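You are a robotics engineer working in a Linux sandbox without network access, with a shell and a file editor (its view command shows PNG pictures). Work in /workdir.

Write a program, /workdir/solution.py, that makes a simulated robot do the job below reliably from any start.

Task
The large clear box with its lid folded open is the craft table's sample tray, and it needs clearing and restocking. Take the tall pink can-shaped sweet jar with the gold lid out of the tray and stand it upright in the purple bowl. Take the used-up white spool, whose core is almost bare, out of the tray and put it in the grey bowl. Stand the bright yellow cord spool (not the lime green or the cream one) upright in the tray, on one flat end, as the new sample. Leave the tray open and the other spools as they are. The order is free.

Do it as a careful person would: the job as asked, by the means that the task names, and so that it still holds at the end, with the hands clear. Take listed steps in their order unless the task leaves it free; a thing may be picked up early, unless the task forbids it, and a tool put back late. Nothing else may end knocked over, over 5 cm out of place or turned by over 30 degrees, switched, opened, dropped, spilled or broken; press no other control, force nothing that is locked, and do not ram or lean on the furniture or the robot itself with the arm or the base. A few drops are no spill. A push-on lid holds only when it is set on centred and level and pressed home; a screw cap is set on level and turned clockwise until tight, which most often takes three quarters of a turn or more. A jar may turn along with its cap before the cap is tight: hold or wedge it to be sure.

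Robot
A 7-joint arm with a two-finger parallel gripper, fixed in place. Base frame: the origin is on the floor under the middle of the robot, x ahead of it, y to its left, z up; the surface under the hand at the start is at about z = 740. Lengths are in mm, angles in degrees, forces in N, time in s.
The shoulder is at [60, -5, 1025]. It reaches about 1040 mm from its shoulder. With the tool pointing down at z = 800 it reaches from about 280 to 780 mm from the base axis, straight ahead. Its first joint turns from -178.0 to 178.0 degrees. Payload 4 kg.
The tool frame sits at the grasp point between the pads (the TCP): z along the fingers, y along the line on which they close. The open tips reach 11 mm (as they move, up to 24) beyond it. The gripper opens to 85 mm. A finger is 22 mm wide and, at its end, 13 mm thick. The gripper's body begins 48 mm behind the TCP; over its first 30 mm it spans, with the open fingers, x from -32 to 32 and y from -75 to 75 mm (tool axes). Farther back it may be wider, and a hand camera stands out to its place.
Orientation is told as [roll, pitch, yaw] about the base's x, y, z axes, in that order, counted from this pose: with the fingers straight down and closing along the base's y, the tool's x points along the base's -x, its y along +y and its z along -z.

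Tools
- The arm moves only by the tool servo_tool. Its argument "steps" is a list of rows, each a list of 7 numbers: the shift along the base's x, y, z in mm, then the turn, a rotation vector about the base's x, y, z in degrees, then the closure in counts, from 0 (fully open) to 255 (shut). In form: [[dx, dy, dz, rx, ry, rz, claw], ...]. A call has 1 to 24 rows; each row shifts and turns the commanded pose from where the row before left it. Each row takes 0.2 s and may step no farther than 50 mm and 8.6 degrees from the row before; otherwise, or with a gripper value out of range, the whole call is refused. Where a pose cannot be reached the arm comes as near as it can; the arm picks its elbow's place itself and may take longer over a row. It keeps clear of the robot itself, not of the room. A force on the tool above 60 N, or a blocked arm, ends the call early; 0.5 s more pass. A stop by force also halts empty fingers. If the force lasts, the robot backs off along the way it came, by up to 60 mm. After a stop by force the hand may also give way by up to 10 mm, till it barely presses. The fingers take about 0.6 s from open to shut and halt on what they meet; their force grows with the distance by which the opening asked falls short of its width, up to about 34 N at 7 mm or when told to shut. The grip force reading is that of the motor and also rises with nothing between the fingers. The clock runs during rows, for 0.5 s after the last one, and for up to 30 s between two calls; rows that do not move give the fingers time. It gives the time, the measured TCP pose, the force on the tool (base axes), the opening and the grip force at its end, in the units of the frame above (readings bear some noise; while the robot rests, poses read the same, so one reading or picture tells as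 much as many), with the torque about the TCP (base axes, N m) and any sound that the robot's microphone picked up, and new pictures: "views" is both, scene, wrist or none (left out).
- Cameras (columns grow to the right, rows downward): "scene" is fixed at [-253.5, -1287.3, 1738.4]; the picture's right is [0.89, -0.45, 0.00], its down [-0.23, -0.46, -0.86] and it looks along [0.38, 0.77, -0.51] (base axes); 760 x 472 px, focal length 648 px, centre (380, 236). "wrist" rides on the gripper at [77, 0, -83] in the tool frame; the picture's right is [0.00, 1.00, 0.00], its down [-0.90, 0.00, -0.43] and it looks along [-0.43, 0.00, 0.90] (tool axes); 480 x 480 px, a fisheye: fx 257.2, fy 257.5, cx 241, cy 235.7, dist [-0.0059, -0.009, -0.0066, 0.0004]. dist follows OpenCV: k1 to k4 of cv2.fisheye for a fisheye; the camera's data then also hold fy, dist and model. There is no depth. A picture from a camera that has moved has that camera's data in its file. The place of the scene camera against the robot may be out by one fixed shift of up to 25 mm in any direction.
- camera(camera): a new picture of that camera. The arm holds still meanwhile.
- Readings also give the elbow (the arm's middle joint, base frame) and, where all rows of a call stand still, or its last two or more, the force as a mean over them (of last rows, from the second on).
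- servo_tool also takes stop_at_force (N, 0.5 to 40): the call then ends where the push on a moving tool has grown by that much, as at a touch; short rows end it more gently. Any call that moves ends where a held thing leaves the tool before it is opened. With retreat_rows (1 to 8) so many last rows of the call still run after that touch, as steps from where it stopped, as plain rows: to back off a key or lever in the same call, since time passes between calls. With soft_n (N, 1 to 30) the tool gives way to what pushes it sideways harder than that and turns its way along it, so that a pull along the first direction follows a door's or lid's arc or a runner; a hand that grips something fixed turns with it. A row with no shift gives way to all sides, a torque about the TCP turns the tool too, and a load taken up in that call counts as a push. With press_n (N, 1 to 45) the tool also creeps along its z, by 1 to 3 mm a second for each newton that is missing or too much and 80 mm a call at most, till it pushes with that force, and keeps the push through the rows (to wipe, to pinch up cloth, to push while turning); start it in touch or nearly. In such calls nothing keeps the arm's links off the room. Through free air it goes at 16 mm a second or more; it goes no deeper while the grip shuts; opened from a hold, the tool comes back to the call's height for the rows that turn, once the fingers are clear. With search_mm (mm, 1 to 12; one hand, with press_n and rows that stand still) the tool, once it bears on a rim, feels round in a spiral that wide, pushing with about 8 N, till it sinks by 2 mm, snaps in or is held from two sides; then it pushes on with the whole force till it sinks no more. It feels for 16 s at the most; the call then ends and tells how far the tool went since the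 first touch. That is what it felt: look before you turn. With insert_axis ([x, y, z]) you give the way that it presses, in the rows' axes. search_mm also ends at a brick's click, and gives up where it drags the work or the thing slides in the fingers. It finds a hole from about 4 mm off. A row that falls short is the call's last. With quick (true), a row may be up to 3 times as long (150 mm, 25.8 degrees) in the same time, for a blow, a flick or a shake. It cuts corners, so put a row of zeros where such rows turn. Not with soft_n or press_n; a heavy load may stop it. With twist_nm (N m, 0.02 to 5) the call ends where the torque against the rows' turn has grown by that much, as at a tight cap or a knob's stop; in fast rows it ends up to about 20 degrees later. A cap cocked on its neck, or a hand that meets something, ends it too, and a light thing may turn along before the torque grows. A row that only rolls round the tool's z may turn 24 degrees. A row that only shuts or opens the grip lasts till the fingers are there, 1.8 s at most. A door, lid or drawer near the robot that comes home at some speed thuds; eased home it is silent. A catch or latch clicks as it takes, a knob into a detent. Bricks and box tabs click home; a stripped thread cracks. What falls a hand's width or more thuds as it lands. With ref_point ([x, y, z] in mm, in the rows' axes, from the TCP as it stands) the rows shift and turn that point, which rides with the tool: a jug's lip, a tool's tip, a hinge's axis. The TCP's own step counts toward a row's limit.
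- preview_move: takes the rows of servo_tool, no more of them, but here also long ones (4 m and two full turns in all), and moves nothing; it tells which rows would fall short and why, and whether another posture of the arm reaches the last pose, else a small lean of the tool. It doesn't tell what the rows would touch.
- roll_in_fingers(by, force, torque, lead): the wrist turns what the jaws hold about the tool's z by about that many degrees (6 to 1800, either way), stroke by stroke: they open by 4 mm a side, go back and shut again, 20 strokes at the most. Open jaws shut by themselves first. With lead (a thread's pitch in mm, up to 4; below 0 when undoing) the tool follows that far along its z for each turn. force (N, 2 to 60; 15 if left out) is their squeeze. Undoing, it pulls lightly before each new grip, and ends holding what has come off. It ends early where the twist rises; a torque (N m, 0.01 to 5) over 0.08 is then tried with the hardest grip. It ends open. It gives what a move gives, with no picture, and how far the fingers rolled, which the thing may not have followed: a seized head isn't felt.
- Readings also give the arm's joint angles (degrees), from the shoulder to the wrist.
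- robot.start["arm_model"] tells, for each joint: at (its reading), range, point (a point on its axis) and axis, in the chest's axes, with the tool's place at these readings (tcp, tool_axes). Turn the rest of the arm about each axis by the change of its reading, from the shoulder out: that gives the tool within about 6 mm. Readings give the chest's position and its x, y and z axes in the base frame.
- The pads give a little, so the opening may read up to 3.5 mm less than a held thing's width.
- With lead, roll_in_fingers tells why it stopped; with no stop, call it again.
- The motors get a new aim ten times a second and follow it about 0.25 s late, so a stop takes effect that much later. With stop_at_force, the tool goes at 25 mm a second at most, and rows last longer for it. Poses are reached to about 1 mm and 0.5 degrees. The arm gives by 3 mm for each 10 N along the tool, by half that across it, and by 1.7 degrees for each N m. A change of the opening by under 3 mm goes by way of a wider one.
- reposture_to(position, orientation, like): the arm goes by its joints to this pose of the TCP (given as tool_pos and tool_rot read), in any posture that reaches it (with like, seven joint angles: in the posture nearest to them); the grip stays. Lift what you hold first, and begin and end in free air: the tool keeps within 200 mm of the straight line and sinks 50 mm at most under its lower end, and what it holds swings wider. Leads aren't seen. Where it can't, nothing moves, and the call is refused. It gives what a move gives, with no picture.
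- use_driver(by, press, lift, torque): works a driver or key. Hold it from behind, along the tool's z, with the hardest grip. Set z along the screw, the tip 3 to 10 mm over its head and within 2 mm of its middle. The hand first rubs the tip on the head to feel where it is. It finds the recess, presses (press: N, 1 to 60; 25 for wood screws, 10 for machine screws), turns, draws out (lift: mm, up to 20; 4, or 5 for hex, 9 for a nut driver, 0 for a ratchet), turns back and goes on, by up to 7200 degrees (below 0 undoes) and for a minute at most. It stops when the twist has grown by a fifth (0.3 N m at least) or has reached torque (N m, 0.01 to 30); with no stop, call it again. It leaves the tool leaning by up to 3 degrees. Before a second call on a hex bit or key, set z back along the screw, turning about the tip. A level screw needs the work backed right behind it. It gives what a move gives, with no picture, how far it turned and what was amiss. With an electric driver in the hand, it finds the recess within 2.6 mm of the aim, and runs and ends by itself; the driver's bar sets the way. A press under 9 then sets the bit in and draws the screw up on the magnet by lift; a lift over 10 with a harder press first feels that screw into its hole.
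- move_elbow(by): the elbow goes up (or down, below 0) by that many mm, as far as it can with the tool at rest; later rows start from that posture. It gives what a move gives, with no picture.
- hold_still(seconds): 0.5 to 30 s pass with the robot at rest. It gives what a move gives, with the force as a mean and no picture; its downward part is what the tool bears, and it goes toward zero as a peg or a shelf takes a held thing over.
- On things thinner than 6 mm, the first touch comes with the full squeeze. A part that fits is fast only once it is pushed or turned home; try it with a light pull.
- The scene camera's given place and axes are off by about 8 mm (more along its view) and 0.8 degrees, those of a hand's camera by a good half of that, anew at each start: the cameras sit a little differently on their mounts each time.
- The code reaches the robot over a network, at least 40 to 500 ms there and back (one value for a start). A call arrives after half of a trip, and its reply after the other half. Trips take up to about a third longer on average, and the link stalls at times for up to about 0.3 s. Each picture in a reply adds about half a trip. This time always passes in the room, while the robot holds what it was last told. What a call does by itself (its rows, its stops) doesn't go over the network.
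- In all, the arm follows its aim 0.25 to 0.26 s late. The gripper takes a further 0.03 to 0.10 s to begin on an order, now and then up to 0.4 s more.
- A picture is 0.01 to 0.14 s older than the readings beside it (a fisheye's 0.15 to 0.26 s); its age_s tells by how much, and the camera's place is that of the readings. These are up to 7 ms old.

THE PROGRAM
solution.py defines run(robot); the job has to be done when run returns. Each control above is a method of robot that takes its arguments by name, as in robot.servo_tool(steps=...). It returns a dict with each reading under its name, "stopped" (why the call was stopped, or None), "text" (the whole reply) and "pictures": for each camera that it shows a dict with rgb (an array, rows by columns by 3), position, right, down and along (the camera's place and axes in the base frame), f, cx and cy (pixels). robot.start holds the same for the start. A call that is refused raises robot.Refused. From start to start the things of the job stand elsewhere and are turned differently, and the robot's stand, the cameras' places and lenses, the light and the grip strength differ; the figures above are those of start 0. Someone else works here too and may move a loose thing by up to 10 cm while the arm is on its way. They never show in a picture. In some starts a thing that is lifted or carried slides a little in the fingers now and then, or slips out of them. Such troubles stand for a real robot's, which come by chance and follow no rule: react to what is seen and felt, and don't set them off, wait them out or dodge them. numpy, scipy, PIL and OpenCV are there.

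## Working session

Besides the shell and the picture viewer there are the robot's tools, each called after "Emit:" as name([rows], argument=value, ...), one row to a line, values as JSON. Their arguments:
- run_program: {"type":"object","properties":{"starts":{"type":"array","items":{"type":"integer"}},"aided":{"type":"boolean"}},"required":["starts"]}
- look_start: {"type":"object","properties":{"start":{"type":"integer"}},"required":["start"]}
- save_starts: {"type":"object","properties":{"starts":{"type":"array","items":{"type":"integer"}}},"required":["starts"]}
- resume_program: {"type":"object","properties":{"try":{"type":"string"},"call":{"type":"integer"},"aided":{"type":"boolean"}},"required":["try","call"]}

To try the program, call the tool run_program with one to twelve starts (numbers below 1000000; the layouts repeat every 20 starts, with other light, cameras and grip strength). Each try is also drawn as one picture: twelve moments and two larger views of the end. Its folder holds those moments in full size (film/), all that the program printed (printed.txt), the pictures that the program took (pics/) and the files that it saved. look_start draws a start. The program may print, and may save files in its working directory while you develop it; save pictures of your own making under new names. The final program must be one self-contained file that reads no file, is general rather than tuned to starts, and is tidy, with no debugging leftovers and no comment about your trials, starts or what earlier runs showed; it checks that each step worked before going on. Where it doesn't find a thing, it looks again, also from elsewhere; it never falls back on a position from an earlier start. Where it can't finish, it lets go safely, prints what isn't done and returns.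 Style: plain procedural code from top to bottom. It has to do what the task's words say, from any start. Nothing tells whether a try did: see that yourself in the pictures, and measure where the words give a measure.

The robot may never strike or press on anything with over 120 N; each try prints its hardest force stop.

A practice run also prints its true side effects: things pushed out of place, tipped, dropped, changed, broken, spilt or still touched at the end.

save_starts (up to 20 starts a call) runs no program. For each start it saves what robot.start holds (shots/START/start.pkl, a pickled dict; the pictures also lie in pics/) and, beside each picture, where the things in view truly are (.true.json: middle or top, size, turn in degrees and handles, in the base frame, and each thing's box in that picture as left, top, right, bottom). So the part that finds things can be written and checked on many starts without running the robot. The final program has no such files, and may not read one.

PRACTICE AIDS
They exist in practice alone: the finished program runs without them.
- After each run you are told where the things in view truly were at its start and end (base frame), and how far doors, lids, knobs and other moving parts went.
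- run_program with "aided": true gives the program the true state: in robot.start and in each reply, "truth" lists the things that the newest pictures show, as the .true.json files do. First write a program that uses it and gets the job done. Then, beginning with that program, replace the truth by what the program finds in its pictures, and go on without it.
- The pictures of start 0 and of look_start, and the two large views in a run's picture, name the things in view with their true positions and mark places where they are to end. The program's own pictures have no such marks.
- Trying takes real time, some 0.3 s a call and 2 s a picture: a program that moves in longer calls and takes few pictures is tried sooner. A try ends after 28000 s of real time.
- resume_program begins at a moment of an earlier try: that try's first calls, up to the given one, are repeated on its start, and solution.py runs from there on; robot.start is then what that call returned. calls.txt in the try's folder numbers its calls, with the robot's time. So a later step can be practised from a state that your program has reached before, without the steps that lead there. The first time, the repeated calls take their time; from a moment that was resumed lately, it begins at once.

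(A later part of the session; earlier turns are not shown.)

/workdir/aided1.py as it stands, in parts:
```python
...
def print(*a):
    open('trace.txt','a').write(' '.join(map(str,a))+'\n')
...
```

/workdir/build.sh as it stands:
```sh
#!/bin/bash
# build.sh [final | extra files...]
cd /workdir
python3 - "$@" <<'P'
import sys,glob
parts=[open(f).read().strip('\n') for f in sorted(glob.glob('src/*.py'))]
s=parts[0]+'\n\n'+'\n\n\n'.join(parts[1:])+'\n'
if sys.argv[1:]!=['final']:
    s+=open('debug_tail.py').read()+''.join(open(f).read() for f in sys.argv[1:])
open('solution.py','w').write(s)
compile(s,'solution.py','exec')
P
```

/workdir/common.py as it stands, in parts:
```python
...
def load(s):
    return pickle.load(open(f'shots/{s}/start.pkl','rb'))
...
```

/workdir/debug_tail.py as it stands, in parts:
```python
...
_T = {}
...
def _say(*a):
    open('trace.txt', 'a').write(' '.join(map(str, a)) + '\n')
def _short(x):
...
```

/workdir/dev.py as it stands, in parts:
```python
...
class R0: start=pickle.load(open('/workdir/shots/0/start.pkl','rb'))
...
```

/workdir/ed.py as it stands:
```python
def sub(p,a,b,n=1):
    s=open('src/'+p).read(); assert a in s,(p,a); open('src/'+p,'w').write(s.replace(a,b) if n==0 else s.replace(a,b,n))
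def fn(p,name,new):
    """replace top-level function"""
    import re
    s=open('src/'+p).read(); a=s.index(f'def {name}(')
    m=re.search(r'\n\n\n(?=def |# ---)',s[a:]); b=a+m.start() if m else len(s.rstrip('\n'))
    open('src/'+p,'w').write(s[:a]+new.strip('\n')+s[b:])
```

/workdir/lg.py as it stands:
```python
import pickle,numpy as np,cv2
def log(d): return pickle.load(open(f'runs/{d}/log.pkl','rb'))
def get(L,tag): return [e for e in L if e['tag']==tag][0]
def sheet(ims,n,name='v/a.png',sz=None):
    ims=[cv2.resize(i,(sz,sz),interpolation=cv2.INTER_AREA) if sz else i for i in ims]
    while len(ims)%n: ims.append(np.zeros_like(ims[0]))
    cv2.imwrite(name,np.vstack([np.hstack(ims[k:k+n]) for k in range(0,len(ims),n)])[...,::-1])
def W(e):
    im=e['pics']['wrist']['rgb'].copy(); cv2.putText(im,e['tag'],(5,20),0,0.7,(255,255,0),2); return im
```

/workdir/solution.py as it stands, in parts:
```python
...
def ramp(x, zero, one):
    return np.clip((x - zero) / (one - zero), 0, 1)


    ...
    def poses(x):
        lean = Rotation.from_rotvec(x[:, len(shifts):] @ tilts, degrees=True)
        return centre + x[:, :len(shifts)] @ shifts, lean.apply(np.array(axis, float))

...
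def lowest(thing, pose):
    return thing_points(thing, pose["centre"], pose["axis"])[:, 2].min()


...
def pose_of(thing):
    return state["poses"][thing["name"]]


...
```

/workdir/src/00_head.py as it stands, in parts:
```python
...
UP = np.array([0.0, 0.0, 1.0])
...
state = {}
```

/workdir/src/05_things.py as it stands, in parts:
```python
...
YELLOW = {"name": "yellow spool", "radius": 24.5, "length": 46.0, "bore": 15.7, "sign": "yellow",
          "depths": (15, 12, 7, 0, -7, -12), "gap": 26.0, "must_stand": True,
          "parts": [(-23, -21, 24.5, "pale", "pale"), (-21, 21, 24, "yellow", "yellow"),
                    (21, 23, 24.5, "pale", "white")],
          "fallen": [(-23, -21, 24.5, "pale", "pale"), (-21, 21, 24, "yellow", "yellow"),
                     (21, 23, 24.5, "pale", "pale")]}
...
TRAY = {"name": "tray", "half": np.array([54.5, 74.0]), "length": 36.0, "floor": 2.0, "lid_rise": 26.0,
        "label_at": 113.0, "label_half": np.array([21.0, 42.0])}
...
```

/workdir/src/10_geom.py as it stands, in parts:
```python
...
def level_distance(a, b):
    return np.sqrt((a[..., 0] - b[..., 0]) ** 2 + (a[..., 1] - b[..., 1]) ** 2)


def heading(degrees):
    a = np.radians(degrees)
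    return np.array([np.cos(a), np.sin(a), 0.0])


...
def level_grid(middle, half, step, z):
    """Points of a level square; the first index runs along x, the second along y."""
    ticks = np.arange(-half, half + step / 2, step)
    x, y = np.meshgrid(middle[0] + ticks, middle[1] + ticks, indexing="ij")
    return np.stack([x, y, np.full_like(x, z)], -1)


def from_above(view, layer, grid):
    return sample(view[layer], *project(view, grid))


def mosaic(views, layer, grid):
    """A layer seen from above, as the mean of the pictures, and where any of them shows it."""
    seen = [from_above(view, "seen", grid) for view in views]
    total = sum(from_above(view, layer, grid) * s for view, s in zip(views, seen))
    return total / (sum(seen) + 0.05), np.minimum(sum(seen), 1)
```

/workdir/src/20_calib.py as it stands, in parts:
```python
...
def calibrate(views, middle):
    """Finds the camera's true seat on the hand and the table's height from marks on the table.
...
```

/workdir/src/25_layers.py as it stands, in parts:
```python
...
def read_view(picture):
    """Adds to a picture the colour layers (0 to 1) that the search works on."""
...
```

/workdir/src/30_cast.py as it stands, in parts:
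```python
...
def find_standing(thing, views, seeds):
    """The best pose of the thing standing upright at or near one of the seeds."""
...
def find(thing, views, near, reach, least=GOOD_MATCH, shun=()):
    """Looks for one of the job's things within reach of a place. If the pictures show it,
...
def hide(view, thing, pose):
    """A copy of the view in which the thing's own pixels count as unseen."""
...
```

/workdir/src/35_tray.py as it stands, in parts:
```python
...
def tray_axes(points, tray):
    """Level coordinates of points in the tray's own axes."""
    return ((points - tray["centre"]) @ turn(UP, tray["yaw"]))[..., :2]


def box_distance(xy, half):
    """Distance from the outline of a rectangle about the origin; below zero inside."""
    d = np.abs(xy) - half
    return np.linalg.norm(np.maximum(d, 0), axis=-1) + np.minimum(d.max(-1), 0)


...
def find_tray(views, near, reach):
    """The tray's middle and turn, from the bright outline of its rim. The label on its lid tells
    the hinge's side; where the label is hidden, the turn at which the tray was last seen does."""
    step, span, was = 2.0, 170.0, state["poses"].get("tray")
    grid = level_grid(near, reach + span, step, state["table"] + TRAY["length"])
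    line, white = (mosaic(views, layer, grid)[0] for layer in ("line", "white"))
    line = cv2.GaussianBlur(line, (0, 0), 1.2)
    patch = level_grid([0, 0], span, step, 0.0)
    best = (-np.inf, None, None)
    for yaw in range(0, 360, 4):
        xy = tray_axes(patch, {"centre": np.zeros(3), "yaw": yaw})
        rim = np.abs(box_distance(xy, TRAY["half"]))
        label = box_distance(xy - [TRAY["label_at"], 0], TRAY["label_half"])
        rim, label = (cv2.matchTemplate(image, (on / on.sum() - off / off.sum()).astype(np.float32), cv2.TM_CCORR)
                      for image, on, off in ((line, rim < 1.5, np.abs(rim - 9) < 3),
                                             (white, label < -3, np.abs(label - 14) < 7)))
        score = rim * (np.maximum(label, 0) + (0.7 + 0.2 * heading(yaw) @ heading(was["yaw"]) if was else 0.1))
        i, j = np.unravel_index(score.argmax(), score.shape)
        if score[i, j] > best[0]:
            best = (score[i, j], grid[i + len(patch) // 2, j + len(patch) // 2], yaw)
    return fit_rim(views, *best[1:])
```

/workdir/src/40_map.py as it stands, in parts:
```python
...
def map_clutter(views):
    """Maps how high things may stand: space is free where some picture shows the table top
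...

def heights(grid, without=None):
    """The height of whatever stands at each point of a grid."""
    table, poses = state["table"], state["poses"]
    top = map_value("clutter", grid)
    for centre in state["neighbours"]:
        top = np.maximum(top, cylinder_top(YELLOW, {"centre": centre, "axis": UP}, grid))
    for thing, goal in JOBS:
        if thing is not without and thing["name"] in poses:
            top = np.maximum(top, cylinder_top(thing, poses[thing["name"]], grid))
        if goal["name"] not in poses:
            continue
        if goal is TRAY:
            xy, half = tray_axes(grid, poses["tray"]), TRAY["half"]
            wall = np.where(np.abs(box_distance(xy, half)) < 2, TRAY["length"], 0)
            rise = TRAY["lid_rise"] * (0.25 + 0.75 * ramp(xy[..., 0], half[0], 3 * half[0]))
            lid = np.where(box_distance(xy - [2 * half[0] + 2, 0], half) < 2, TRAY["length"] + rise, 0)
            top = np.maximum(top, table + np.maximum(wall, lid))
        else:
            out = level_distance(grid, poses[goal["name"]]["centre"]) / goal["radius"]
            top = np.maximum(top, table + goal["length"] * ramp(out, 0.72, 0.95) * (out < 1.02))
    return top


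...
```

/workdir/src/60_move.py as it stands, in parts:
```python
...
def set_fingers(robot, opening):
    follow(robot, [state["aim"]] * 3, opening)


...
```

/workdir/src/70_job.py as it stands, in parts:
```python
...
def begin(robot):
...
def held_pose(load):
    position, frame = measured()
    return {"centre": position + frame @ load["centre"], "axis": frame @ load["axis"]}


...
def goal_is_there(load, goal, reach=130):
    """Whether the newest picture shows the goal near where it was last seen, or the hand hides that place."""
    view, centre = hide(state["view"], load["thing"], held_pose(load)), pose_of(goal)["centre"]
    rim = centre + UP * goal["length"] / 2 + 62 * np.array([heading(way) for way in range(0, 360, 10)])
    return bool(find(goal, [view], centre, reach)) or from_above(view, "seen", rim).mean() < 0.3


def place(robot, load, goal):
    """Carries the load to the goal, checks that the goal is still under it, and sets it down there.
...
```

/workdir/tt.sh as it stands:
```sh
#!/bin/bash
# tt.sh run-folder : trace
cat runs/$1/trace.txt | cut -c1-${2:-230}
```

```bash
cd /workdir && cat > un.py <<'E'
from dev import *
import json,os,re
CAM=np.array([[0,1,0],[-0.9,0,-0.43],[-0.43,0,0.9]]).T
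def pic(run,n):
    p=json.load(open(f'runs/{run}/pics/{n:03d}_wrist.json'))
    p['rgb']=cv2.imread(f'runs/{run}/pics/{n:03d}_wrist.png')[...,::-1].copy()
    return p
def nums(run): return sorted(int(os.path.basename(f)[:3]) for f in glob.glob(f'runs/{run}/pics/*wrist.png'))
def tcp(p):
    A=np.column_stack([p['right'],p['down'],p['along']]);F=A@np.linalg.inv(CAM)
    return np.array(p['position'])-F@[77,0,-83],F
def setup(run):
    begin(R0);f=f'v/ucal_{run}.pkl'
    V=[read_view(pic(run,n)) for n in nums(run)[:5]]
    if os.path.exists(f): state['mount'],state['table']=pickle.load(open(f,'rb'))
    else:
        calibrate(V,state['middle']);pickle.dump((state['mount'],state['table']),open(f,'wb'))
    map_clutter(V)
    return V
E
cat > t17.py <<'E'
from un import *
import sys
np.set_printoptions(precision=0,suppress=True)
for run in sys.argv[1:]:
    V=setup(run);t0=find(TRAY,V,state['middle'],450,0.3);print(run,t0)
    N=nums(run);far=[n for n in N if tcp(pic(run,n))[0][0]>800]
    for n in N:
        if n<far[-1]: continue
        p=pic(run,n);c,F=tcp(p)
        if level_distance(c,t0['centre'])>190 or c[2]>900: continue
        v=read_view(p);y=find_standing(YELLOW,[v],[c-8*UP]);v=hide(v,YELLOW,y)
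        state['poses']['tray']=t0
        r=find_tray([v],t0['centre'],130)
        rim=t0['centre']+UP*18+62*np.array([heading(w) for w in range(0,360,10)])
        print(' ',n,c,'->',r['centre'],r['yaw'],round(r['match'],2),'seen',round(float(from_above(v,'seen',rim).mean()),2),'BAD' if r['match']>0.5 and level_distance(r['centre'],t0['centre'])>10 else '')
E
python3 t17.py 027_start306 027_start300 027_start301 027_start302 027_start303
```

```text
027_start306 {'total': np.float32(48.98539), 'yaw': np.float64(0.0), 'match': np.float32(1.0365937), 'centre': array([320.,  10., 761.])}
  90 [431. 137. 835.] -> [428.   2. 761.] 0.0 0.78 seen 0.22 BAD
  91 [399. 102. 847.] -> [433.   7. 761.] 0.0 1.03 seen 0.28 BAD
  92 [412.  57. 831.] -> [431.  10. 761.] 0.0 0.73 seen 0.11 BAD
  94 [426.   8. 831.] -> [326.  10. 761.] 0.0 0.61 seen 0.17 
027_start300 {'total': np.float32(49.263367), 'yaw': np.float64(-0.5), 'match': np.float32(1.0929095), 'centre': array([321.,  60., 761.])}
  97 [462.  82. 864.] -> [320.  60. 761.] 0.0 1.43 seen 0.44 
  98 [417.  74. 859.] -> [320.  60. 761.] 0.0 1.88 seen 0.64 
  99 [373.  65. 850.] -> [318.  60. 761.] 0.0 2.4 seen 0.53 
  101 [321.  56. 838.] -> [320.  60. 761.] 0.0 2.26 seen 0.74 
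027_start301 {'total': np.float32(44.119095), 'yaw': np.float64(0.0), 'match': np.float32(0.8943881), 'centre': array([322.,  10., 759.])}
  77 [423. 120. 855.] -> [319.  10. 759.] 0.0 1.57 seen 1.0 
  78 [392.  84. 873.] -> [320.   9. 759.] 0.0 1.56 seen 0.8 
  79 [364.  49. 869.] -> [320.  10. 759.] 0.0 1.81 seen 0.61 
  81 [321.  -3. 859.] -> [320.  10. 759.] 0.0 1.27 seen 0.67 
027_start302 {'total': np.float32(45.52513), 'yaw': np.float64(0.0), 'match': np.float32(0.97015154), 'centre': array([320.,  60., 761.])}
  76 [505.  97. 865.] -> [319.  60. 761.] 0.0 1.2 seen 0.23 
  77 [460.  88. 866.] -> [320.  60. 761.] 0.0 1.14 seen 0.48 
  79 [414.  80. 861.] -> [319.  60. 761.] 0.0 1.93 seen 0.67 
  80 [371.  71. 854.] -> [320.  61. 761.] 0.0 1.62 seen 0.53 
  81 [318.  63. 841.] -> [320.  61. 761.] 0.0 1.8 seen 0.75 
027_start303 {'total': np.float32(52.094875), 'yaw': np.float64(0.0), 'match': np.float32(1.125404), 'centre': array([322.,  60., 760.])}
  80 [509.  94. 864.] -> [320.  60. 760.] 0.0 1.39 seen 0.26 
  81 [462.  84. 861.] -> [320.  60. 760.] 0.0 1.28 seen 0.47 
  82 [415.  78. 858.] -> [319.  61. 760.] 0.0 1.82 seen 0.71 
  84 [370.  69. 850.] -> [320.  60. 760.] 0.0 2.15 seen 0.51 
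  85 [318.  59. 837.] -> [320.  60. 760.] 0.0 2.25 seen 0.63 
```

```bash
cd /workdir && cat > t18.py <<'E'
from un import *
import sys
np.set_printoptions(precision=0,suppress=True)
def own(views,c,yaw):
    g=level_grid(c,70,2.,state['table']+36);w=mosaic(views,'white',g)[0]
    d=box_distance(tray_axes(g,dict(centre=c,yaw=yaw)),TRAY['label_half'])
    return w[d<-3].mean()-w[np.abs(d-14)<7].mean()
for run in sys.argv[1:]:
    V=setup(run);t0=find(TRAY,V,state['middle'],450,0.3)
    T=[];L=[]
    for n in nums(run):
        p=pic(run,n);c,F=tcp(p)
        if level_distance(c,t0['centre'])>220: continue
        v=read_view(p)
        if c[2]<900:
            y=find_standing(YELLOW,[v],[c-8*UP])
            if y['match']>0.3: v=hide(v,YELLOW,y)
        T.append(max(own([v],t0['centre']+[a,b,0],t0['yaw']) for a in (-4,0,4) for b in (-4,0,4)));L.append(own([v],t0['centre']+111*heading(t0['yaw']),t0['yaw']))
    print(run,'tray',np.array(T)*100,'\n   lid ',np.array(L)*100)
E
python3 t18.py 027_start30{0,1,2,3,4,5,6,7,8,9}
```

```text
027_start300 tray [ 1. 27.  1.  2.  6.  6.  0. 22. -1.  7.  5. -0. 18. -1.  8.  6. 11. 12.
  8.  8.  8.  8.  6. 16. 12. -3. -0. -0. -0.  0.  0. -0. -0. -2. 27. 25.
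 28.] 
   lid  [86. 91. 94. 94. 85. 94. 94. 91. 94. 89. 94. 94. 91. 95. 90. 94. 89. 87.
 88. 86. 86. 95. 93. 87. 71. 86. 77. 69.  3. 32. 22. 39. 89. 90. 93. 92.
 87.]
027_start301 tray [44. -3. 28.  1.  4.  8.  6. 16. 10.  9.  6.  6.  7.  7.  9. 31. -1.  1.
  1.  0.  3. -0. -0. -4. 28. 22.] 
   lid  [95. 89. 91. 95. 95. 89. 95. 89. 86. 89. 87. 95. 93. 84. 32. 91. 40. -0.
  1. 83. 92. 94. 94. 87. 95. 91.]
027_start302 tray [-1. 31. -2.  1.  7.  5. 13. 10. 11.  7.  6. 16.  8. -7.  2. -0.  0. -0.
  0.  0. -0. -0. -5. 25. 26.  0.] 
   lid  [89. 93. 95. 95. 92. 94. 92. 90. 89. 95. 94. 93. 87. 86. 88. 94. 75. 89.
 38. 30. 40. 95. 78. 94. 95. 89.]
027_start303 tray [69. -1. 32. -2.  0.  8.  5. 17. 10.  7.  5.  8.  5. 16. 11. -2.  0.  0.
  0.  0. -0. -0. -0. -4. 26. 25.] 
   lid  [94. 86. 92. 94. 95. 88. 94. 88. 87. 88. 51. 95. 94. 95. 87. 91. 86. 86.
 26. 34. 25. 46. 95. 84. 95. 93.]
027_start304 tray [52. -2. 20. -2.  3.  3.  7. 16. 16. 11.  7.  9.  6. 15. 12. -4. -1.  0.
 -0.  0.  0. -0. -0. -0. -7. 26. 28. 28. 28.] 
   lid  [89. 86. 89. 93. 92. 85. 91. 86. 85. 86. 54. 93. 92. 81. 63. 86. 76. 88.
 38. 86. 33. 24. 37. 93. 88. 89. 93. 58. 87.]
027_start305 tray [-3. -1. 25. -4.  2.  5.  5. 14.  8.  7.  8.  6. 13. 15. -4. -0. -0.  0.
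 -0.  0.  0.  0. -0. -0. -0. -0. 27. 26. 27.] 
   lid  [95. 87. 92. 95. 95. 92. 95. 94. 91. 87. 95. 93. 87. 78. 89. 43. 92. 64.
 27. 88. 32. 23. 42. 94. 67. 56. 95. 93. 88.]
027_start306 tray [-7. -1. 14. -2.  3.  9.  5. 17. 16. 11.  9.  5.  6.  6. 10. 34. -7. 10.
 23.  0.  0. -0. -0. -6. -2. -6. -5.  0.  0.  6.  0.  0.  8. 10.  0.  0.
 11.  9.  0. -1. -0.] 
   lid  [94. 89. 89. 95. 95. 86. 93. 89. 80. 91. 91. 95. 94. 82. 44. 89. 82. 53.
  6. 92. 81. 84.  4. 78. 89. 77. 25. 47. 48. 38. 35. 36. 39. 39. 37. 36.
 39. 39. 37. 43. 36.]
027_start307 tray [-2. -1. 30. -3.  1.  6.  6. 18.  8.  5.  7.  6. 15. 13. -6. -1.  0. -0.
  0. -0. -0. -0. -1. 27. 23.] 
   lid  [95. 88. 93. 95. 95. 85. 93. 88. 90. 87. 95. 93. 90. 80. 90. 67. 89. 32.
 42. 31. 45. 93. 73. 94. 93.]
027_start308 tray [33. -0. 24. -3.  5.  6.  4. 12. 12.  7.  6.  6. 11. 15. -4. -0. -0. -0.
  0.  0. -0. -0. -6. 27. 26.] 
   lid  [95. 89. 93. 95. 95. 92. 95. 93. 92. 49. 95. 94. 89. 55. 90. 80. 71. 25.
 35. 32. 43. 95. 91. 94. 95.]
027_start309 tray [ -2.  26.  -3.   2.   5.   5.  24.  16.  12.  15.  17.   8.   5.  13.
  11.  -5. -14.  -0.  -0.   0.   0.  -0.  -0.  -2.  22.  26.  28.] 
   lid  [87. 93. 95. 94. 86. 93. 86. 88. 90. 61. 90. 95. 95. 94. 79. 94. 94. 64.
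  8. 31. 21. 38. 94. 88. 93. 95. 90.]
```

```bash
cd /workdir && cp -r src /tmp/src_bak_027 && python3 - <<'E'
from ed import *
sub('src/35_tray.py','''    """The tray's middle and turn, from the bright outline of its rim. The label on its lid tells
    the hinge's side; where the label is hidden, the turn at which the tray was last seen does."""''',
'''    """The tray's middle and turn, from the bright outline of its rim. The label on its lid tells
    the hinge's side; where the label is hidden, the turn at which the tray was last seen does.
    An outline with the label in its middle is the lid's own."""''')
sub('src/35_tray.py','''        label = box_distance(xy - [TRAY["label_at"], 0], TRAY["label_half"])
        rim, label = (cv2.matchTemplate(image, (on / on.sum() - off / off.sum()).astype(np.float32), cv2.TM_CCORR)
                      for image, on, off in ((line, rim < 1.5, np.abs(rim - 9) < 3),
                                             (white, label < -3, np.abs(label - 14) < 7)))
        score = rim * (np.maximum(label, 0) + (0.7 + 0.2 * heading(yaw) @ heading(was["yaw"]) if was else 0.1))
''','''        shapes = [(line, rim < 1.5, np.abs(rim - 9) < 3)]
        for at in (TRAY["label_at"], 0):
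            label = box_distance(xy - [at, 0], TRAY["label_half"])
            shapes.append((white, label < -3, np.abs(label - 14) < 7))
        rim, beside, within = (cv2.matchTemplate(image, (on / on.sum() - off / off.sum()).astype(np.float32),
                                                 cv2.TM_CCORR) for image, on, off in shapes)
        usual = 0.7 + 0.2 * heading(yaw) @ heading(was["yaw"]) if was else 0.1
        score = rim * (np.maximum(beside, 0) + usual) * ramp(within, 0.65, 0.35)
''')
sub('src/70_job.py','''    return bool(find(goal, [view], centre, reach)) or from_above(view, "seen", rim).mean() < 0.3''',
'''    return from_above(view, "seen", rim).mean() < 0.35 or bool(find(goal, [view], centre, reach))''')
sub('src/70_job.py','''    """Whether the newest picture shows the goal near where it was last seen, or the hand hides that place."""''',
'''    """Whether the hand hides the place where the goal was last seen, or the newest picture shows it near there."""''')
sub('src/40_map.py','''            xy, half = tray_axes(grid, poses["tray"]), TRAY["half"]
            wall = np.where(np.abs(box_distance(xy, half)) < 2, TRAY["length"], 0)
            rise = TRAY["lid_rise"] * (0.25 + 0.75 * ramp(xy[..., 0], half[0], 3 * half[0]))
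            lid = np.where(box_distance(xy - [2 * half[0] + 2, 0], half) < 2, TRAY["length"] + rise, 0)
            top = np.maximum(top, table + np.maximum(wall, lid))
''','''            top = np.maximum(top, tray_top(grid, without))
''')
sub('src/40_map.py','''def heights(grid, without=None):''','''def over_lid(points):
    return box_distance(tray_axes(points, pose_of(TRAY)) - [2 * TRAY["half"][0] + 2, 0], TRAY["half"]) < 2


def tray_top(grid, thing):
    """The height of the tray's walls and lid over each point of a grid. Should the thing
    have come down on the lid, the tray has rocked over and the lid lies at the thing's foot."""
    table, xy, half = state["table"], tray_axes(grid, pose_of(TRAY)), TRAY["half"]
    lid = table + TRAY["length"] + TRAY["lid_rise"] * (0.25 + 0.75 * ramp(xy[..., 0], half[0], 3 * half[0]))
    if thing and over_lid(pose_of(thing)["centre"]):
        lid = np.minimum(lid, lowest(thing, pose_of(thing)))
    wall = table + TRAY["length"] * (np.abs(box_distance(xy, half)) < 2)
    return np.maximum(wall, np.where(over_lid(grid), lid, table))


def heights(grid, without=None):''')
E
grep -n "heights(\|skyline(\|room_near(" src/*.py; grep -n "def lowest" -A5 src/*.py; ./build.sh && awk 'length>120' solution.py | head -3; python3 t17.py 027_start306 027_start304 027_start305 027_start307 027_start309
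```

```text
src/40_map.py:68:def heights(grid, without=None):
src/40_map.py:91:def skyline(start, end, without=None):
src/40_map.py:96:    top = heights(grid, without).astype(np.float32)
src/40_map.py:106:def room_near(centre, without):
src/40_map.py:111:    above = levels - heights(grid, without)[..., None]
src/50_plan.py:132:    room = room_near(pose["centre"], thing)
src/50_plan.py:174:    room = room_near(feet[0], thing)
src/50_plan.py:188:    under, far = skyline(start[0], feet[0], thing), level_distance(start[0], feet[0]) > 150
src/50_plan.py:205:    taken = (heights(grid, thing) > state["table"] + 12) | (map_value("bare", grid) < 0.3)
src/60_move.py:80:    way = route(state["aim"], (position, frame), skyline(state["aim"][0], position),
src/60_move.py:88:    way = route(state["aim"], (position, frame), skyline(state["aim"][0], position), opening)
src/30_cast.py:173:def lowest(thing, pose):
src/30_cast.py-174-    return thing_points(thing, pose["centre"], pose["axis"])[:, 2].min()
src/30_cast.py-175-
src/30_cast.py-176-
src/30_cast.py-177-def find_standing(thing, views, seeds):
src/30_cast.py-178-    """The best pose of the thing standing upright at or near one of the seeds."""
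_ARM = {'arm_model': {'at': [-4.84, 27.94, 36.0, 78.24, -16.3, 78.98, -139.27], 'range': [[-175.0, 175.0], [-126.0, 126.0], [-175.0, 175.0], [2.0, 145.0], [-175.0, 175.0], [-117.0, 117.0], [-175.0, 175.0]], 'point': [[60.0, 0.0, -128.4], [59.5, -5.4, 0.0], [157.2, -20.0, 185.9], [259.2, -23.5, 370.0], [417.9, -152.1, 328.4], [496.8, -219.8, 308.2], [497.0, -219.7, 140.7]], 'axis': [[0.0, 0.0, 1.0], [0.0843, 0.9964, 0.0], [-0.4669, 0.0395, -0.8835], [0.5857, 0.7623, -0.2754], [-0.7438, 0.6405, 0.191], [0.6526, 0.7577, 0.0001], [-0.0002, 0.0, 1.0]], 'slides': [False, False, False, False, False, False, False], 'tcp': [497.0, -219.7, -1.3], 'tool_axes': [[-1.0, 0.0001, -0.0002], [0.0001, 1.0, 0.0], [0.0002, 0.0, -1.0]]}}
        return '{' + ' '.join(f'{_short(v)}' for k, v in x.items() if k not in ('way', 'thing', 'total', 'first_centre', 'first_gap')) + '}'
        if x.shape == (3, 3) and np.abs(x).max() <= 1.01: return 'rpy' + str(np.round(Rotation.from_matrix(x @ FINGERS_DOWN).as_euler('xyz', degrees=True)).astype(int).tolist())
027_start306 {'total': np.float32(48.98539), 'yaw': np.float64(0.0), 'match': np.float32(1.0365937), 'centre': array([320.,  10., 761.])}
  90 [431. 137. 835.] -> [428.   2. 761.] 0.0 0.78 seen 0.22 BAD
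  91 [399. 102. 847.] -> [433.   7. 761.] 0.0 1.03 seen 0.28 BAD
  92 [412.  57. 831.] -> [431.  10. 761.] 0.0 0.73 seen 0.11 BAD
  94 [426.   8. 831.] -> [326.  10. 761.] 0.0 0.61 seen 0.17 
027_start304 {'total': np.float32(52.360176), 'yaw': np.float64(-0.5), 'match': np.float32(1.1557943), 'centre': array([321.,  62., 760.])}
  69 [506.  95. 863.] -> [320.  60. 760.] 0.0 1.08 seen 0.26 
  70 [460.  86. 863.] -> [320.  62. 760.] 0.0 1.42 seen 0.43 
  72 [415.  78. 860.] -> [318.  60. 760.] 0.0 1.45 seen 0.67 
  73 [369.  70. 852.] -> [318.  60. 760.] 0.5 2.17 seen 0.48 
  74 [318.  60. 839.] -> [320.  60. 760.] 0.0 2.19 seen 0.77 
027_start305 {'total': np.float32(47.731003), 'yaw': np.float64(0.0), 'match': np.float32(0.995348), 'centre': array([320.,  60., 758.])}
  72 [462.  86. 862.] -> [318.  58. 758.] 0.0 1.28 seen 0.44 
  73 [416.  77. 858.] -> [317.  59. 758.] 0.0 1.13 seen 0.64 
  75 [371.  69. 849.] -> [318.  60. 758.] 0.5 1.77 seen 0.53 
  76 [320.  60. 836.] -> [320.  60. 758.] 0.0 1.96 seen 0.69 
  77 [321.  59. 836.] -> [320.  60. 758.] 0.0 2.09 seen 0.76 
027_start307 {'total': np.float32(59.84205), 'yaw': np.float64(0.0), 'match': np.float32(1.2471217), 'centre': array([320.,  60., 763.])}
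  77 [462.  90. 864.] -> [319.  60. 763.] 0.0 1.21 seen 0.47 
  78 [417.  80. 861.] -> [318.  61. 763.] 0.0 1.42 seen 0.69 
  79 [373.  73. 854.] -> [319.  61. 763.] 0.0 1.95 seen 0.5 
  80 [322.  61. 839.] -> [319.  62. 763.] 0.0 2.22 seen 0.65 
027_start309 {'total': np.float32(50.573067), 'yaw': np.float64(0.0), 'match': np.float32(1.1051881), 'centre': array([322.,  61., 762.])}
  73 [508.  95. 863.] -> [320.  60. 762.] 0.0 1.12 seen 0.25 
  74 [461.  83. 863.] -> [320.  60. 762.] 0.0 1.36 seen 0.42 
  75 [415.  78. 858.] -> [320.  60. 762.] 0.0 1.57 seen 0.66 
  77 [372.  71. 851.] -> [320.  60. 762.] 0.0 1.89 seen 0.52 
  78 [321.  60. 835.] -> [320.  61. 762.] 0.0 2.32 seen 0.76 Traceback (most recent call last):
  File "<stdin>", line 2, in <module>
  File "/workdir/ed.py", line 2, in sub
    s=open('src/'+p).read(); assert a in s,(p,a); open('src/'+p,'w').write(s.replace(a,b) if n==0 else s.replace(a,b,n))
      ~~~~^^^^^^^^^^
FileNotFoundError: [Errno 2] No such file or directory: 'src/src/35_tray.py'
```

```bash
cd /workdir && python3 - <<'E'
from ed import *
sub('35_tray.py','''    """The tray's middle and turn, from the bright outline of its rim. The label on its lid tells
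    the hinge's side; where the label is hidden, the turn at which the tray was last seen does."""''',
'''    """The tray's middle and turn, from the bright outline of its rim. The label on its lid tells
    the hinge's side; where the label is hidden, the turn at which the tray was last seen does.
    An outline with the label in its middle is the lid's own."""''')
sub('35_tray.py','''        label = box_distance(xy - [TRAY["label_at"], 0], TRAY["label_half"])
        rim, label = (cv2.matchTemplate(image, (on / on.sum() - off / off.sum()).astype(np.float32), cv2.TM_CCORR)
                      for image, on, off in ((line, rim < 1.5, np.abs(rim - 9) < 3),
                                             (white, label < -3, np.abs(label - 14) < 7)))
        score = rim * (np.maximum(label, 0) + (0.7 + 0.2 * heading(yaw) @ heading(was["yaw"]) if was else 0.1))
''','''        shapes = [(line, rim < 1.5, np.abs(rim - 9) < 3)]
        for at in (TRAY["label_at"], 0):
            label = box_distance(xy - [at, 0], TRAY["label_half"])
            shapes.append((white, label < -3, np.abs(label - 14) < 7))
        rim, beside, within = (cv2.matchTemplate(image, (on / on.sum() - off / off.sum()).astype(np.float32),
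                                                 cv2.TM_CCORR) for image, on, off in shapes)
        usual = 0.7 + 0.2 * heading(yaw) @ heading(was["yaw"]) if was else 0.1
        score = rim * (np.maximum(beside, 0) + usual) * ramp(within, 0.65, 0.35)
''')
sub('70_job.py','''    return bool(find(goal, [view], centre, reach)) or from_above(view, "seen", rim).mean() < 0.3''',
'''    return from_above(view, "seen", rim).mean() < 0.35 or bool(find(goal, [view], centre, reach))''')
sub('70_job.py','''    """Whether the newest picture shows the goal near where it was last seen, or the hand hides that place."""''',
'''    """Whether the hand hides the place where the goal was last seen, or the newest picture shows it near there."""''')
sub('40_map.py','''            xy, half = tray_axes(grid, poses["tray"]), TRAY["half"]
            wall = np.where(np.abs(box_distance(xy, half)) < 2, TRAY["length"], 0)
            rise = TRAY["lid_rise"] * (0.25 + 0.75 * ramp(xy[..., 0], half[0], 3 * half[0]))
            lid = np.where(box_distance(xy - [2 * half[0] + 2, 0], half) < 2, TRAY["length"] + rise, 0)
            top = np.maximum(top, table + np.maximum(wall, lid))
''','''            top = np.maximum(top, tray_top(grid, without))
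''')
sub('40_map.py','''def heights(grid, without=None):''','''def over_lid(points):
    return box_distance(tray_axes(points, pose_of(TRAY)) - [2 * TRAY["half"][0] + 2, 0], TRAY["half"]) < 2


def tray_top(grid, thing):
    """The height of the tray's walls and lid over each point of a grid. Should the thing
    have come down on the lid, the tray has rocked over and the lid lies at the thing's foot."""
    table, xy, half = state["table"], tray_axes(grid, pose_of(TRAY)), TRAY["half"]
    lid = table + TRAY["length"] + TRAY["lid_rise"] * (0.25 + 0.75 * ramp(xy[..., 0], half[0], 3 * half[0]))
    if thing and over_lid(pose_of(thing)["centre"]):
        lid = np.minimum(lid, lowest(thing, pose_of(thing)))
    wall = table + TRAY["length"] * (np.abs(box_distance(xy, half)) < 2)
    return np.maximum(wall, np.where(over_lid(grid), lid, table))


def heights(grid, without=None):''')
E
./build.sh && awk 'length>120' src/*.py | head -3; python3 t17.py 027_start306 027_start304 027_start305 027_start308; cat > t19.py <<'E'
from un import *
import sys
np.set_printoptions(precision=0,suppress=True)
for run in sys.argv[1:]:
    V=setup(run);t0=find(TRAY,V,state['middle'],450,0.3);out=[]
    N=nums(run)
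    for a,b in zip(N[5:],N[6:]):
        P=[pic(run,a),pic(run,b)];C=[tcp(p)[0] for p in P]
        if not all(abs(c[2]-938)<5 and level_distance(c,t0['centre'])<300 for c in C): continue
        state['poses']['tray']=t0
        r=find_tray([read_view(p) for p in P],t0['centre'],130)
        out.append(f"{a}:{level_distance(r['centre'],t0['centre']):.0f}/{r['yaw']:.0f}/{r['match']:.1f}")
    print(run,t0['centre'],t0['yaw'],' '.join(out))
E
python3 t19.py 027_start30{0,1,2,3,4,5,6,7,8,9}
```

```text
027_start306 {'total': np.float32(48.98539), 'yaw': np.float64(0.0), 'match': np.float32(1.0365937), 'centre': array([320.,  10., 761.])}
  90 [431. 137. 835.] -> [326.   9. 761.] 0.0 0.62 seen 0.22 
  91 [399. 102. 847.] -> [321.   9. 761.] 0.0 0.63 seen 0.28 
  92 [412.  57. 831.] -> [446.  -2. 761.] -14.0 0.43 seen 0.11 
  94 [426.   8. 831.] -> [326.  10. 761.] 0.0 0.61 seen 0.17 
027_start304 {'total': np.float32(52.360176), 'yaw': np.float64(-0.5), 'match': np.float32(1.1557943), 'centre': array([321.,  62., 760.])}
  69 [506.  95. 863.] -> [320.  60. 760.] 0.0 1.08 seen 0.26 
  70 [460.  86. 863.] -> [320.  62. 760.] 0.0 1.42 seen 0.43 
  72 [415.  78. 860.] -> [318.  60. 760.] 0.0 1.45 seen 0.67 
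  73 [369.  70. 852.] -> [318.  60. 760.] 0.5 2.17 seen 0.48 
  74 [318.  60. 839.] -> [320.  60. 760.] 0.0 2.19 seen 0.77 
027_start305 {'total': np.float32(47.731003), 'yaw': np.float64(0.0), 'match': np.float32(0.995348), 'centre': array([320.,  60., 758.])}
  72 [462.  86. 862.] -> [318.  58. 758.] 0.0 1.28 seen 0.44 
  73 [416.  77. 858.] -> [317.  59. 758.] 0.0 1.13 seen 0.64 
  75 [371.  69. 849.] -> [318.  60. 758.] 0.5 1.77 seen 0.53 
  76 [320.  60. 836.] -> [320.  60. 758.] 0.0 1.96 seen 0.69 
  77 [321.  59. 836.] -> [320.  60. 758.] 0.0 2.09 seen 0.76 
027_start308 {'total': np.float32(48.324867), 'yaw': np.float64(0.0), 'match': np.float32(1.1922435), 'centre': array([320.,  60., 761.])}
  75 [505.  95. 862.] -> [320.  60. 761.] 0.0 1.22 seen 0.36 
  76 [459.  88. 863.] -> [321.  60. 761.] 0.0 1.62 seen 0.54 
  77 [415.  80. 858.] -> [319.  61. 761.] 0.0 1.44 seen 0.53 
  79 [369.  73. 851.] -> [320.  61. 761.] 0.0 2.01 seen 0.53 
  80 [316.  63. 838.] -> [319.  61. 761.] 0.0 2.36 seen 0.53 
027_start300 [321.  60. 761.] -0.5 8:1/0/1.3 21:1/0/1.3 34:1/0/1.4 52:0/0/1.7 53:1/0/2.1 55:1/0/1.9 108:1/0/2.1 109:0/0/1.9 110:0/0/1.7
027_start301 [322.  10. 759.] 0.0 8:0/0/1.2 32:0/0/1.7 33:0/0/1.7 88:1/0/1.9 89:0/0/1.5
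027_start302 [320.  60. 761.] 0.0 8:0/0/1.1 35:0/0/1.7 36:0/0/1.8 89:0/0/1.7 90:0/0/1.6
027_start303 [322.  60. 760.] 0.0 8:2/0/1.2 39:2/0/1.9 92:2/0/1.8
027_start304 [321.  62. 760.] -0.5 8:2/0/1.2 27:1/0/1.7 29:2/0/1.9 30:2/0/2.0 82:2/0/2.1 83:1/0/1.9 84:1/0/1.5 85:1/0/1.5
027_start305 [320.  60. 758.] 0.0 8:0/0/1.2 33:0/0/2.0 51:2/0/1.3 85:0/0/1.9 86:1/0/1.6 90:2/0/1.3
027_start306 [320.  10. 761.] 0.0 8:0/0/1.3 27:0/0/1.6 29:0/0/1.8 30:1/0/1.9 71:0/0/1.4 81:0/0/1.3 98:12/0/1.4 100:13/2/0.8 101:15/0/1.6 102:16/0/0.8 103:15/0/1.5 105:14/2/0.8 106:14/0/1.6 107:15/0/0.8 108:15/0/1.6 110:14/2/0.8 111:15/0/1.5 112:12/0/0.9 113:10/0/0.6 115:10/1/0.6
027_start307 [320.  60. 763.] 0.0 8:0/0/1.3 36:0/0/1.9 87:0/0/2.1
027_start308 [320.  60. 761.] 0.0 8:0/0/1.2 34:0/0/1.8 35:0/0/1.8 87:0/0/2.0 88:0/0/1.8
027_start309 [322.  61. 762.] 0.0 8:1/0/1.3 31:2/0/2.0 32:2/0/2.1 85:2/0/2.0 86:2/0/1.9
```

Emit:
resume_program(try="027_start306", call=74, aided=true)

```text
start 306: the program ran to its end; ended at 492 s after 43 calls; force stops 0; side effects: none; picture: runs/028_start306/film.png
truly, at the start (base frame, mm): sealed fruit drop jar middle [320.0, 43.0, 807.0], turned -90.0 degrees; kit bowl middle [271.0, 233.0, 765.0], turned 102.0 degrees; used-up cord spool middle [320.0, -33.0, 765.0], turned -90.0 degrees; slop bowl middle [299.0, -223.0, 770.0], turned -16.0 degrees; cord spool middle [882.0, 115.0, 808.0], turned -90.0 degrees; card box middle [320.0, 10.0, 758.0], turned -90.0 degrees; second jig outer clip lever middle [595.0, -60.0, 829.0], turned to -2.0 degrees (shut -2.0, open 24.0); letter clip middle [612.0, -55.0, 839.0], turned 15.0 degrees; card box lid middle [431.0, 10.0, 783.0], turned to 170.0 degrees (shut 0.0, open 170.0);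 bracelet jig middle [696.0, -32.0, 784.0], turned 15.0 degrees; second jig sliding post middle [727.0, -23.0, 784.0], slid to 0.0 (shut 0.0, open 140.0); second jig inner clip lever middle [781.0, -9.0, 829.0], turned to -2.0 degrees (shut -2.0, open 24.0); workshop card middle [600.0, -310.0, 740.0], turned -85.0 degrees; letter clip middle [798.0, -5.0, 839.0], turned 15.0 degrees
truly, at the end (base frame, mm): sealed fruit drop jar middle [270.0, 232.0, 809.0], turned -88.0 degrees; kit bowl middle [271.0, 233.0, 765.0], turned 103.0 degrees; used-up cord spool middle [298.0, -222.0, 767.0], turned -101.0 degrees; slop bowl middle [299.0, -223.0, 770.0], turned -16.0 degrees; cord spool middle [317.0, -61.0, 765.0], turned -149.0 degrees; card box middle [310.0, -63.0, 758.0], turned -70.0 degrees; card box lid middle [415.0, -24.0, 783.0], turned to 170.0 degrees (shut 0.0, open 170.0); workshop card middle [600.0, -310.0, 740.0], turned -85.0 degrees; second jig outer clip lever middle [595.0, -60.0, 829.0], turned to -2.0 degrees (shut -2.0, open 24.0)
truly, parts that move: second jig outer clip lever turns from -2 (shut) to 24 (open) degrees: -2 at the start, -2 to -2 on the way, -2 at the end; card box lid turns from 0 (shut) to 170 (open) degrees: 170 at the start, 170 to 170 on the way, 170 at the end; second jig sliding post slides from 0 (shut) to 140 (open) mm: 0 at the start, 0 to 0 on the way, 0 at the end; second jig inner clip lever turns from -2 (shut) to 24 (open) degrees: -2 at the start, -2 to -2 on the way, -2 at the end; first jig outer clip lever turns from -2 (shut) to 24 (open) degrees: -2 at the start, -2 to -2 on the way, -2 at the end; first jig sliding post slides from 0 (shut) to 140 (open) mm: 0 at the start, 0 to 0 on the way, 0 at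 the end; first jig inner clip lever turns from -2 (shut) to 24 (open) degrees: -2 at the start, -2 to -2 on the way, -2 at the end; red pliers arm turns from 0 (shut) to 10 (open) degrees: -0 at the start, -0 to -0 on the way, -0 at the end
Done: the tray is cleared and restocked.
```

```bash
cd /workdir && ./tt.sh 028_start306 170 | head -130
```

```text
#0P start 388,-45,959 0,3,-178 g85   
#1  388,-45,1000 0,3,-178 g85   
#2  388,-45,1000 0,2,-178 g85   
#3 repos 490,-190,1040 0,0,100 g85   
#4P  490,-190,1039 0,0,100 g85   
#5P  480,0,1079 0,8,-180 g85   
#6P  570,59,1018 0,36,-180 g85   
#7P  490,281,1039 0,0,-95 g85   
  calibrate  -> 334 [-2,-6,14,0,0,0]741.09 [4s]
  find tray -> {20.00 1.50 [311,-62,759]}  [6s]
  find purple -> {[262,236,767] UP 0.32}  
  find grey -> {[298,-222,772] UP 0.84}  
  find sweet -> None  
  find used-up -> None  
  find yellow -> {[560,172,765] UP 0.93}  [5s]
#8 repos 490,-321,1041 0,0,100 g85   
#9P  490,-320,1042 0,0,100 g85   
#10P  481,-130,1082 0,8,-180 g85   
#11P  569,-70,1021 0,36,-180 g85   
#12P  490,152,1040 0,0,-95 g85   
  find sweet -> {[269,232,811] UP 0.71}  [14s]
  find used-up -> {[298,-221,767] UP 0.83}  [8s]
#13P  321,167,936 0,0,-130 g85   
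#14P  184,284,935 0,0,-130 g85   
  find purple -> {[270,233,767] UP 0.82}  
#15P  190,283,934 0,0,-132 g85   
#16P  326,161,934 0,0,-132 g85   
  find sweet -> {[270,232,811] UP 0.86}  
  find purple -> {[270,233,767] UP 0.96}  
  is_in sweet purple -> True  
  move_into sweet purple -> True  [5s]
#17P  348,-144,936 0,0,138 g85   
#18P  226,-276,934 0,0,138 g85   
  find used-up -> {[298,-221,768] UP 0.92}  
  find tray -> {20.00 1.77 [311,-63,759]}  
  find grey -> {[299,-223,772] UP 0.93}  
  is_in used-up grey -> True  
  move_into used-up grey -> True  [6s]
#19P  531,66,934 0,11,-161 g85   
#20P  471,236,936 0,12,-161 g85   
  find yellow -> {[560,171,766] UP 0.94}  
  is_in yellow tray -> False  
  plan_grasp yellow tray -> {([560,171,774],rpy[0, 0, -162]) UP}  
#21P  560,170,828 0,0,-162 g65   
#22P  560,171,772 0,0,-162 g65   
#23  560,171,773 0,0,-162 g48   
  pick yellow tray -> {[-1,0,7] [0.0,-0.0,-1.0]}  
  plan_set_down  -> {([311,-62,773],rpy[0, 0, -162]) 126.50}  
#24P  560,172,797 0,0,-162 g48    |cord 560,172,789 t1
  check_load  -> None {[-1,0,7] [0.0,-0.0,-1.0]} 
  plan_set_down  -> {([311,-62,773],rpy[0, 0, -162]) 127.07}  
#25P  560,171,832 0,0,-162 g48    |cord 562,172,821 t3
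  plan_set_down  -> {([311,-62,773],rpy[0, 0, -162]) 127.33}  
#26P  539,123,812 0,0,-162 g48    |cord 541,124,800 t3
  plan_set_down  -> {([311,-62,773],rpy[0, 0, -162]) 126.84}  
#27P  503,93,841 0,0,-162 g48    |cord 504,94,829 t3
  plan_set_down  -> {([311,-62,773],rpy[0, 0, -162]) 127.89}  
#28P  466,64,858 0,0,-162 g48    |cord 468,65,847 t3
  check_load  -> None {[-3,0,17] [-0.12,0.0,-0.99]} 
  plan_set_down  -> {([316,-61,783],rpy[0, -7, -162]) 129.47}  
#29P  466,64,871 0,0,-162 g48    |cord 468,64,860 t3
  plan_set_down  -> {([316,-61,783],rpy[0, -7, -162]) 129.09}  
#30P  431,33,868 0,-2,-162 g48    |cord 432,33,857 t2
  plan_set_down  -> {([316,-61,783],rpy[0, -7, -162]) 128.56}  
#31P  393,4,863 0,-3,-162 g48    |cord 394,4,852 t0
  plan_set_down  -> {([315,-61,785],rpy[0, -3, -162]) 127.96}  
#32P  358,-26,855 0,-3,-162 g48    |cord 359,-26,844 t0
  find tray -> {20.50 1.29 [311,-63,759]}  
  plan_set_down  -> {([315,-62,785],rpy[0, -3, -162]) 127.32}  
#33P  316,-62,844 0,-3,-162 g48    |cord 316,-61,832 t0
  find tray -> {20.50 1.57 [311,-63,759]}  
  plan_set_down  -> {([315,-62,785],rpy[0, -3, -162]) 127.05}  
#34  316,-62,776 0,-3,-162 g48 STOP row 16: the force on the tool   |cord 316,-61,765 t0
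#35  316,-62,776 0,-3,-162 g58   
#36  318,-26,878 0,-2,-174 g58   
#37P  320,27,937 0,0,166 g85   
#38P  277,-147,938 0,0,166 g85   
  find yellow -> {[316,-61,766] UP 0.87}  
  find tray -> {20.00 1.75 [311,-63,759]}  
  find grey -> {[299,-223,772] UP 0.86}  
  find used-up -> {[298,-222,768] UP 0.91}  
  is_in yellow tray -> True  
  move_into yellow tray -> True  [40s]
#39P  328,160,937 0,0,-132 g85   
#40P  195,281,935 0,0,-132 g85   
  find sweet -> {[270,232,810] UP 0.85}  
  find purple -> {[271,233,767] UP 0.97}  
  is_in sweet purple -> True  
  move_into sweet purple -> True  
#41P  350,-148,935 0,0,137 g85   
#42P  227,-281,936 0,0,137 g85   
  find used-up -> {[298,-221,768] UP 0.93}  
  find tray -> {20.00 1.85 [310,-63,759]}  
  find grey -> {[299,-222,772] UP 0.93}  
  find yellow -> {[316,-60,765] UP 0.87}  
  is_in used-up grey -> True  
  move_into used-up grey -> True  [8s]
#43  227,-281,961 0,0,137 g85   
```

```bash
cd /workdir && cat h_home.py h_lie.py; cat debug_tail.py | cut -c1-220
```

```text
_place = place
def place(robot, load, goal):
    if goal is not TRAY and goal["name"] not in _T:
        _T[goal["name"]] = 1
        c = pose_of(goal)["centre"]
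        by = (np.array([-60., 70, 0]) if c[0] > 340 else np.array([130., 60, 0])) * [1, np.sign(c[1]), 1]
        state["homes"][goal["name"]] = c + by
        _say('  HOME', _short(c + by))
    return _place(robot, load, goal)

def _lay(robot, thing, goal, spot, tilt, way, drop=0):
    """Sets the thing down leaning by tilt toward the bearing way, so that it falls over."""
    for _ in range(3):
        views = study(robot, thing)
        look_around(views, thing)
        state['poses']['far'] = {'centre': np.array([950., 0, 760])}
        load = pick(robot, thing, {'name': 'far'} if tilt > 50 else goal, [], False)
        if load: break
    _say('LAY', thing['name'])
    spot = np.array([*spot, state['table'] + drop])
    carry(robot, load, between(state['aim'], (state['aim'][0] + 110 * UP, state['aim'][1]), 25.))
    want = turn(heading(way + 90), tilt) @ UP
    frames = [hand_frame(y, t) for y in range(0, 360, 10) for t in range(-56, 57, 2)]
    frames = sorted((f for f in frames if angle_between(f @ load['axis'], want) < 5), key=lambda f: angle_between(f[:, 2], -UP))
    body = thing_points(thing, load['centre'], load['axis'])
    for f in frames:
        p = spot - f @ load['centre'] * [1, 1, 0] - UP * (body @ f.T)[:, 2].min()
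        w = holding() and route(state['aim'], (p + 40 * UP, f), 49, load)
        if w:
            follow(robot, w, 0)
            if drop: shift(robot, UP * (p[2] - state['aim'][0][2]), 0); state['poses'][thing['name']] = held_pose(load); set_fingers(robot, releasing())
            else: lower_and_release(robot, load, p)
            break
    else: _say('no plan')
    let_go(robot)
    robot.hold_still(seconds=2)
    _say('LAID')


# ======== development only ========
import pickle, time, traceback
_LOG = []
_T = {}
_ARM = {'arm_model': {'at': [-4.84, 27.94, 36.0, 78.24, -16.3, 78.98, -139.27], 'range': [[-175.0, 175.0], [-126.0, 126.0], [-175.0, 175.0], [2.0, 145.0], [-175.0, 175.0], [-117.0, 117.0], [-175.0, 175.0]], 'point': [[60
def _say(*a):
    open('trace.txt', 'a').write(' '.join(map(str, a)) + '\n')
def _short(x):
    if isinstance(x, dict):
        if 'rgb' in x: return 'view'
        if 'parts' in x or 'half' in x: return x['name'].split()[0]
        return '{' + ' '.join(f'{_short(v)}' for k, v in x.items() if k not in ('way', 'thing', 'total', 'first_centre', 'first_gap')) + '}'
    if isinstance(x, np.ndarray):
        if x.shape == (3, 3) and np.abs(x).max() <= 1.01: return 'rpy' + str(np.round(Rotation.from_matrix(x @ FINGERS_DOWN).as_euler('xyz', degrees=True)).astype(int).tolist())
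        return 'UP' if x.shape == (3,) and (x == UP).all() else str((np.round(x, 2) if np.abs(x).max(initial=0) <= 1 else np.round(x).astype(int)).tolist()).replace(' ', '')
    if isinstance(x, (list, tuple)): return '(' + ','.join(_short(v) for v in x[:8]) + ')'
    if isinstance(x, (float, np.floating)): return f'{x:.2f}'
    return '' if isinstance(x, _Proxy) else str(x)
def _wrap(name):
    f = globals()[name]
    def g(*a, **k):
        t = time.process_time(); r = f(*a, **k)
        extra = ''
        if name == 'calibrate': extra = _short(state['mount']) + _short(state['table'])
        if name == 'check_load': extra = _short(a[0])
        if name == 'check_load':
            if _T.get('load') == extra: return r
            _T['load'] = extra
        if name == 'plan_set_down':
            if _T.get('plan') == _short(r): return r
            _T['plan'] = _short(r)
        if name in ('hangs_loose', 'has_moved') and not r: return r
        _say(f'  {name}', ' '.join(_short(x) for x in a if isinstance(x, dict) and 'name' in x), '->', _short(r), extra, f'[{time.process_time() - t:.0f}s]' if time.process_time() - t > 4 else '')
        return r
    globals()[name] = g
for _n in _WRAP if '_WRAP' in globals() else ('calibrate', 'find', 'hangs_loose', 'has_moved', 'plan_grasp', 'plan_set_down', 'pick', 'check_load', 'find_neighbours', 'is_in', 'free_spots', 'move_into', 'restore'):
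    if _n in globals(): _wrap(_n)
class _Proxy:
    def __init__(s, robot): s._r = robot; s.start = dict(_ARM, **robot.start); s.Refused = robot.Refused; s.n = 0; s._note('start', {}, robot.start)
    def _note(s, name, k, r):
        tt = ''
        tr = r.get('truth') or []
        if isinstance(tr, dict): tr = tr['things']
        seen = set()
        for t in tr:
            n = t['name']
            if n not in ('sealed fruit drop jar', 'used-up cord spool', 'cord spool', 'kit bowl', 'slop bowl', 'card box') or n in seen: continue
            seen.add(n)
            now = (t['centre'], t.get('tilt'))
            if n not in _T or np.linalg.norm(np.subtract(_T[n][0], now[0])) > 1.5 or abs(_T[n][1] - now[1]) > 3:
                tt += f" |{n.replace('sealed fruit drop ', '').split()[0]} {','.join(str(round(x)) for x in t['centre'])} t{t.get('tilt')}"
                _T[n] = now
        if r.get('pictures'): _LOG.append(dict(tag=str(s.n), r={a: b for a, b in r.items() if a != 'pictures'}, pics=r['pictures'], mount=np.array(state.get('mount', np.zeros(6))), table=state.get('table', 740.)))
        _say(f"#{s.n}{'P' if r.get('pictures') else ''}", '' if name == 'servo_tool' else name[:5], ','.join(str(round(x)) for x in r['tool_pos']), ','.join(str(round(x)) for x in r['tool_rot']), f"g{round(r['finger_gap'
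    def __getattr__(s, name):
        def f(**k):
            try: r = getattr(s._r, name)(**k)
            except s.Refused as e:
                s.n += 1; _say(s.n, name, 'REFUSED', e); raise
            s.n += 1; s._note(name, k, r); return r
        return f
_run = run
def run(robot):
    try: (_TEST if '_TEST' in globals() else _run)(_Proxy(robot))
    except Exception:
        _say(traceback.format_exc()); raise
    finally: pickle.dump(_LOG, open('log.pkl', 'wb'))
```

```bash
cd /workdir && cat > h_lid.py <<'E'

_carry = carry
def carry(robot, load, way):
    ok = _carry(robot, load, way)
    if ok and load["thing"] is YELLOW and "lid" not in _T:
        x = tray_axes(held_pose(load)["centre"], pose_of(TRAY))
        k = int(abs(robot.start["tool_pos"][1]) * 10) % 3
        if x[0] < (165, 115, 165)[k] and abs(x[1]) < 70:
            _T["lid"] = 1
            _say('  DROP', _short(x))
            set_fingers(robot, 65)
            set_fingers(robot, 0)
            return False
    return ok
E
./build.sh h_lid.py
```

```text
(no output)
```

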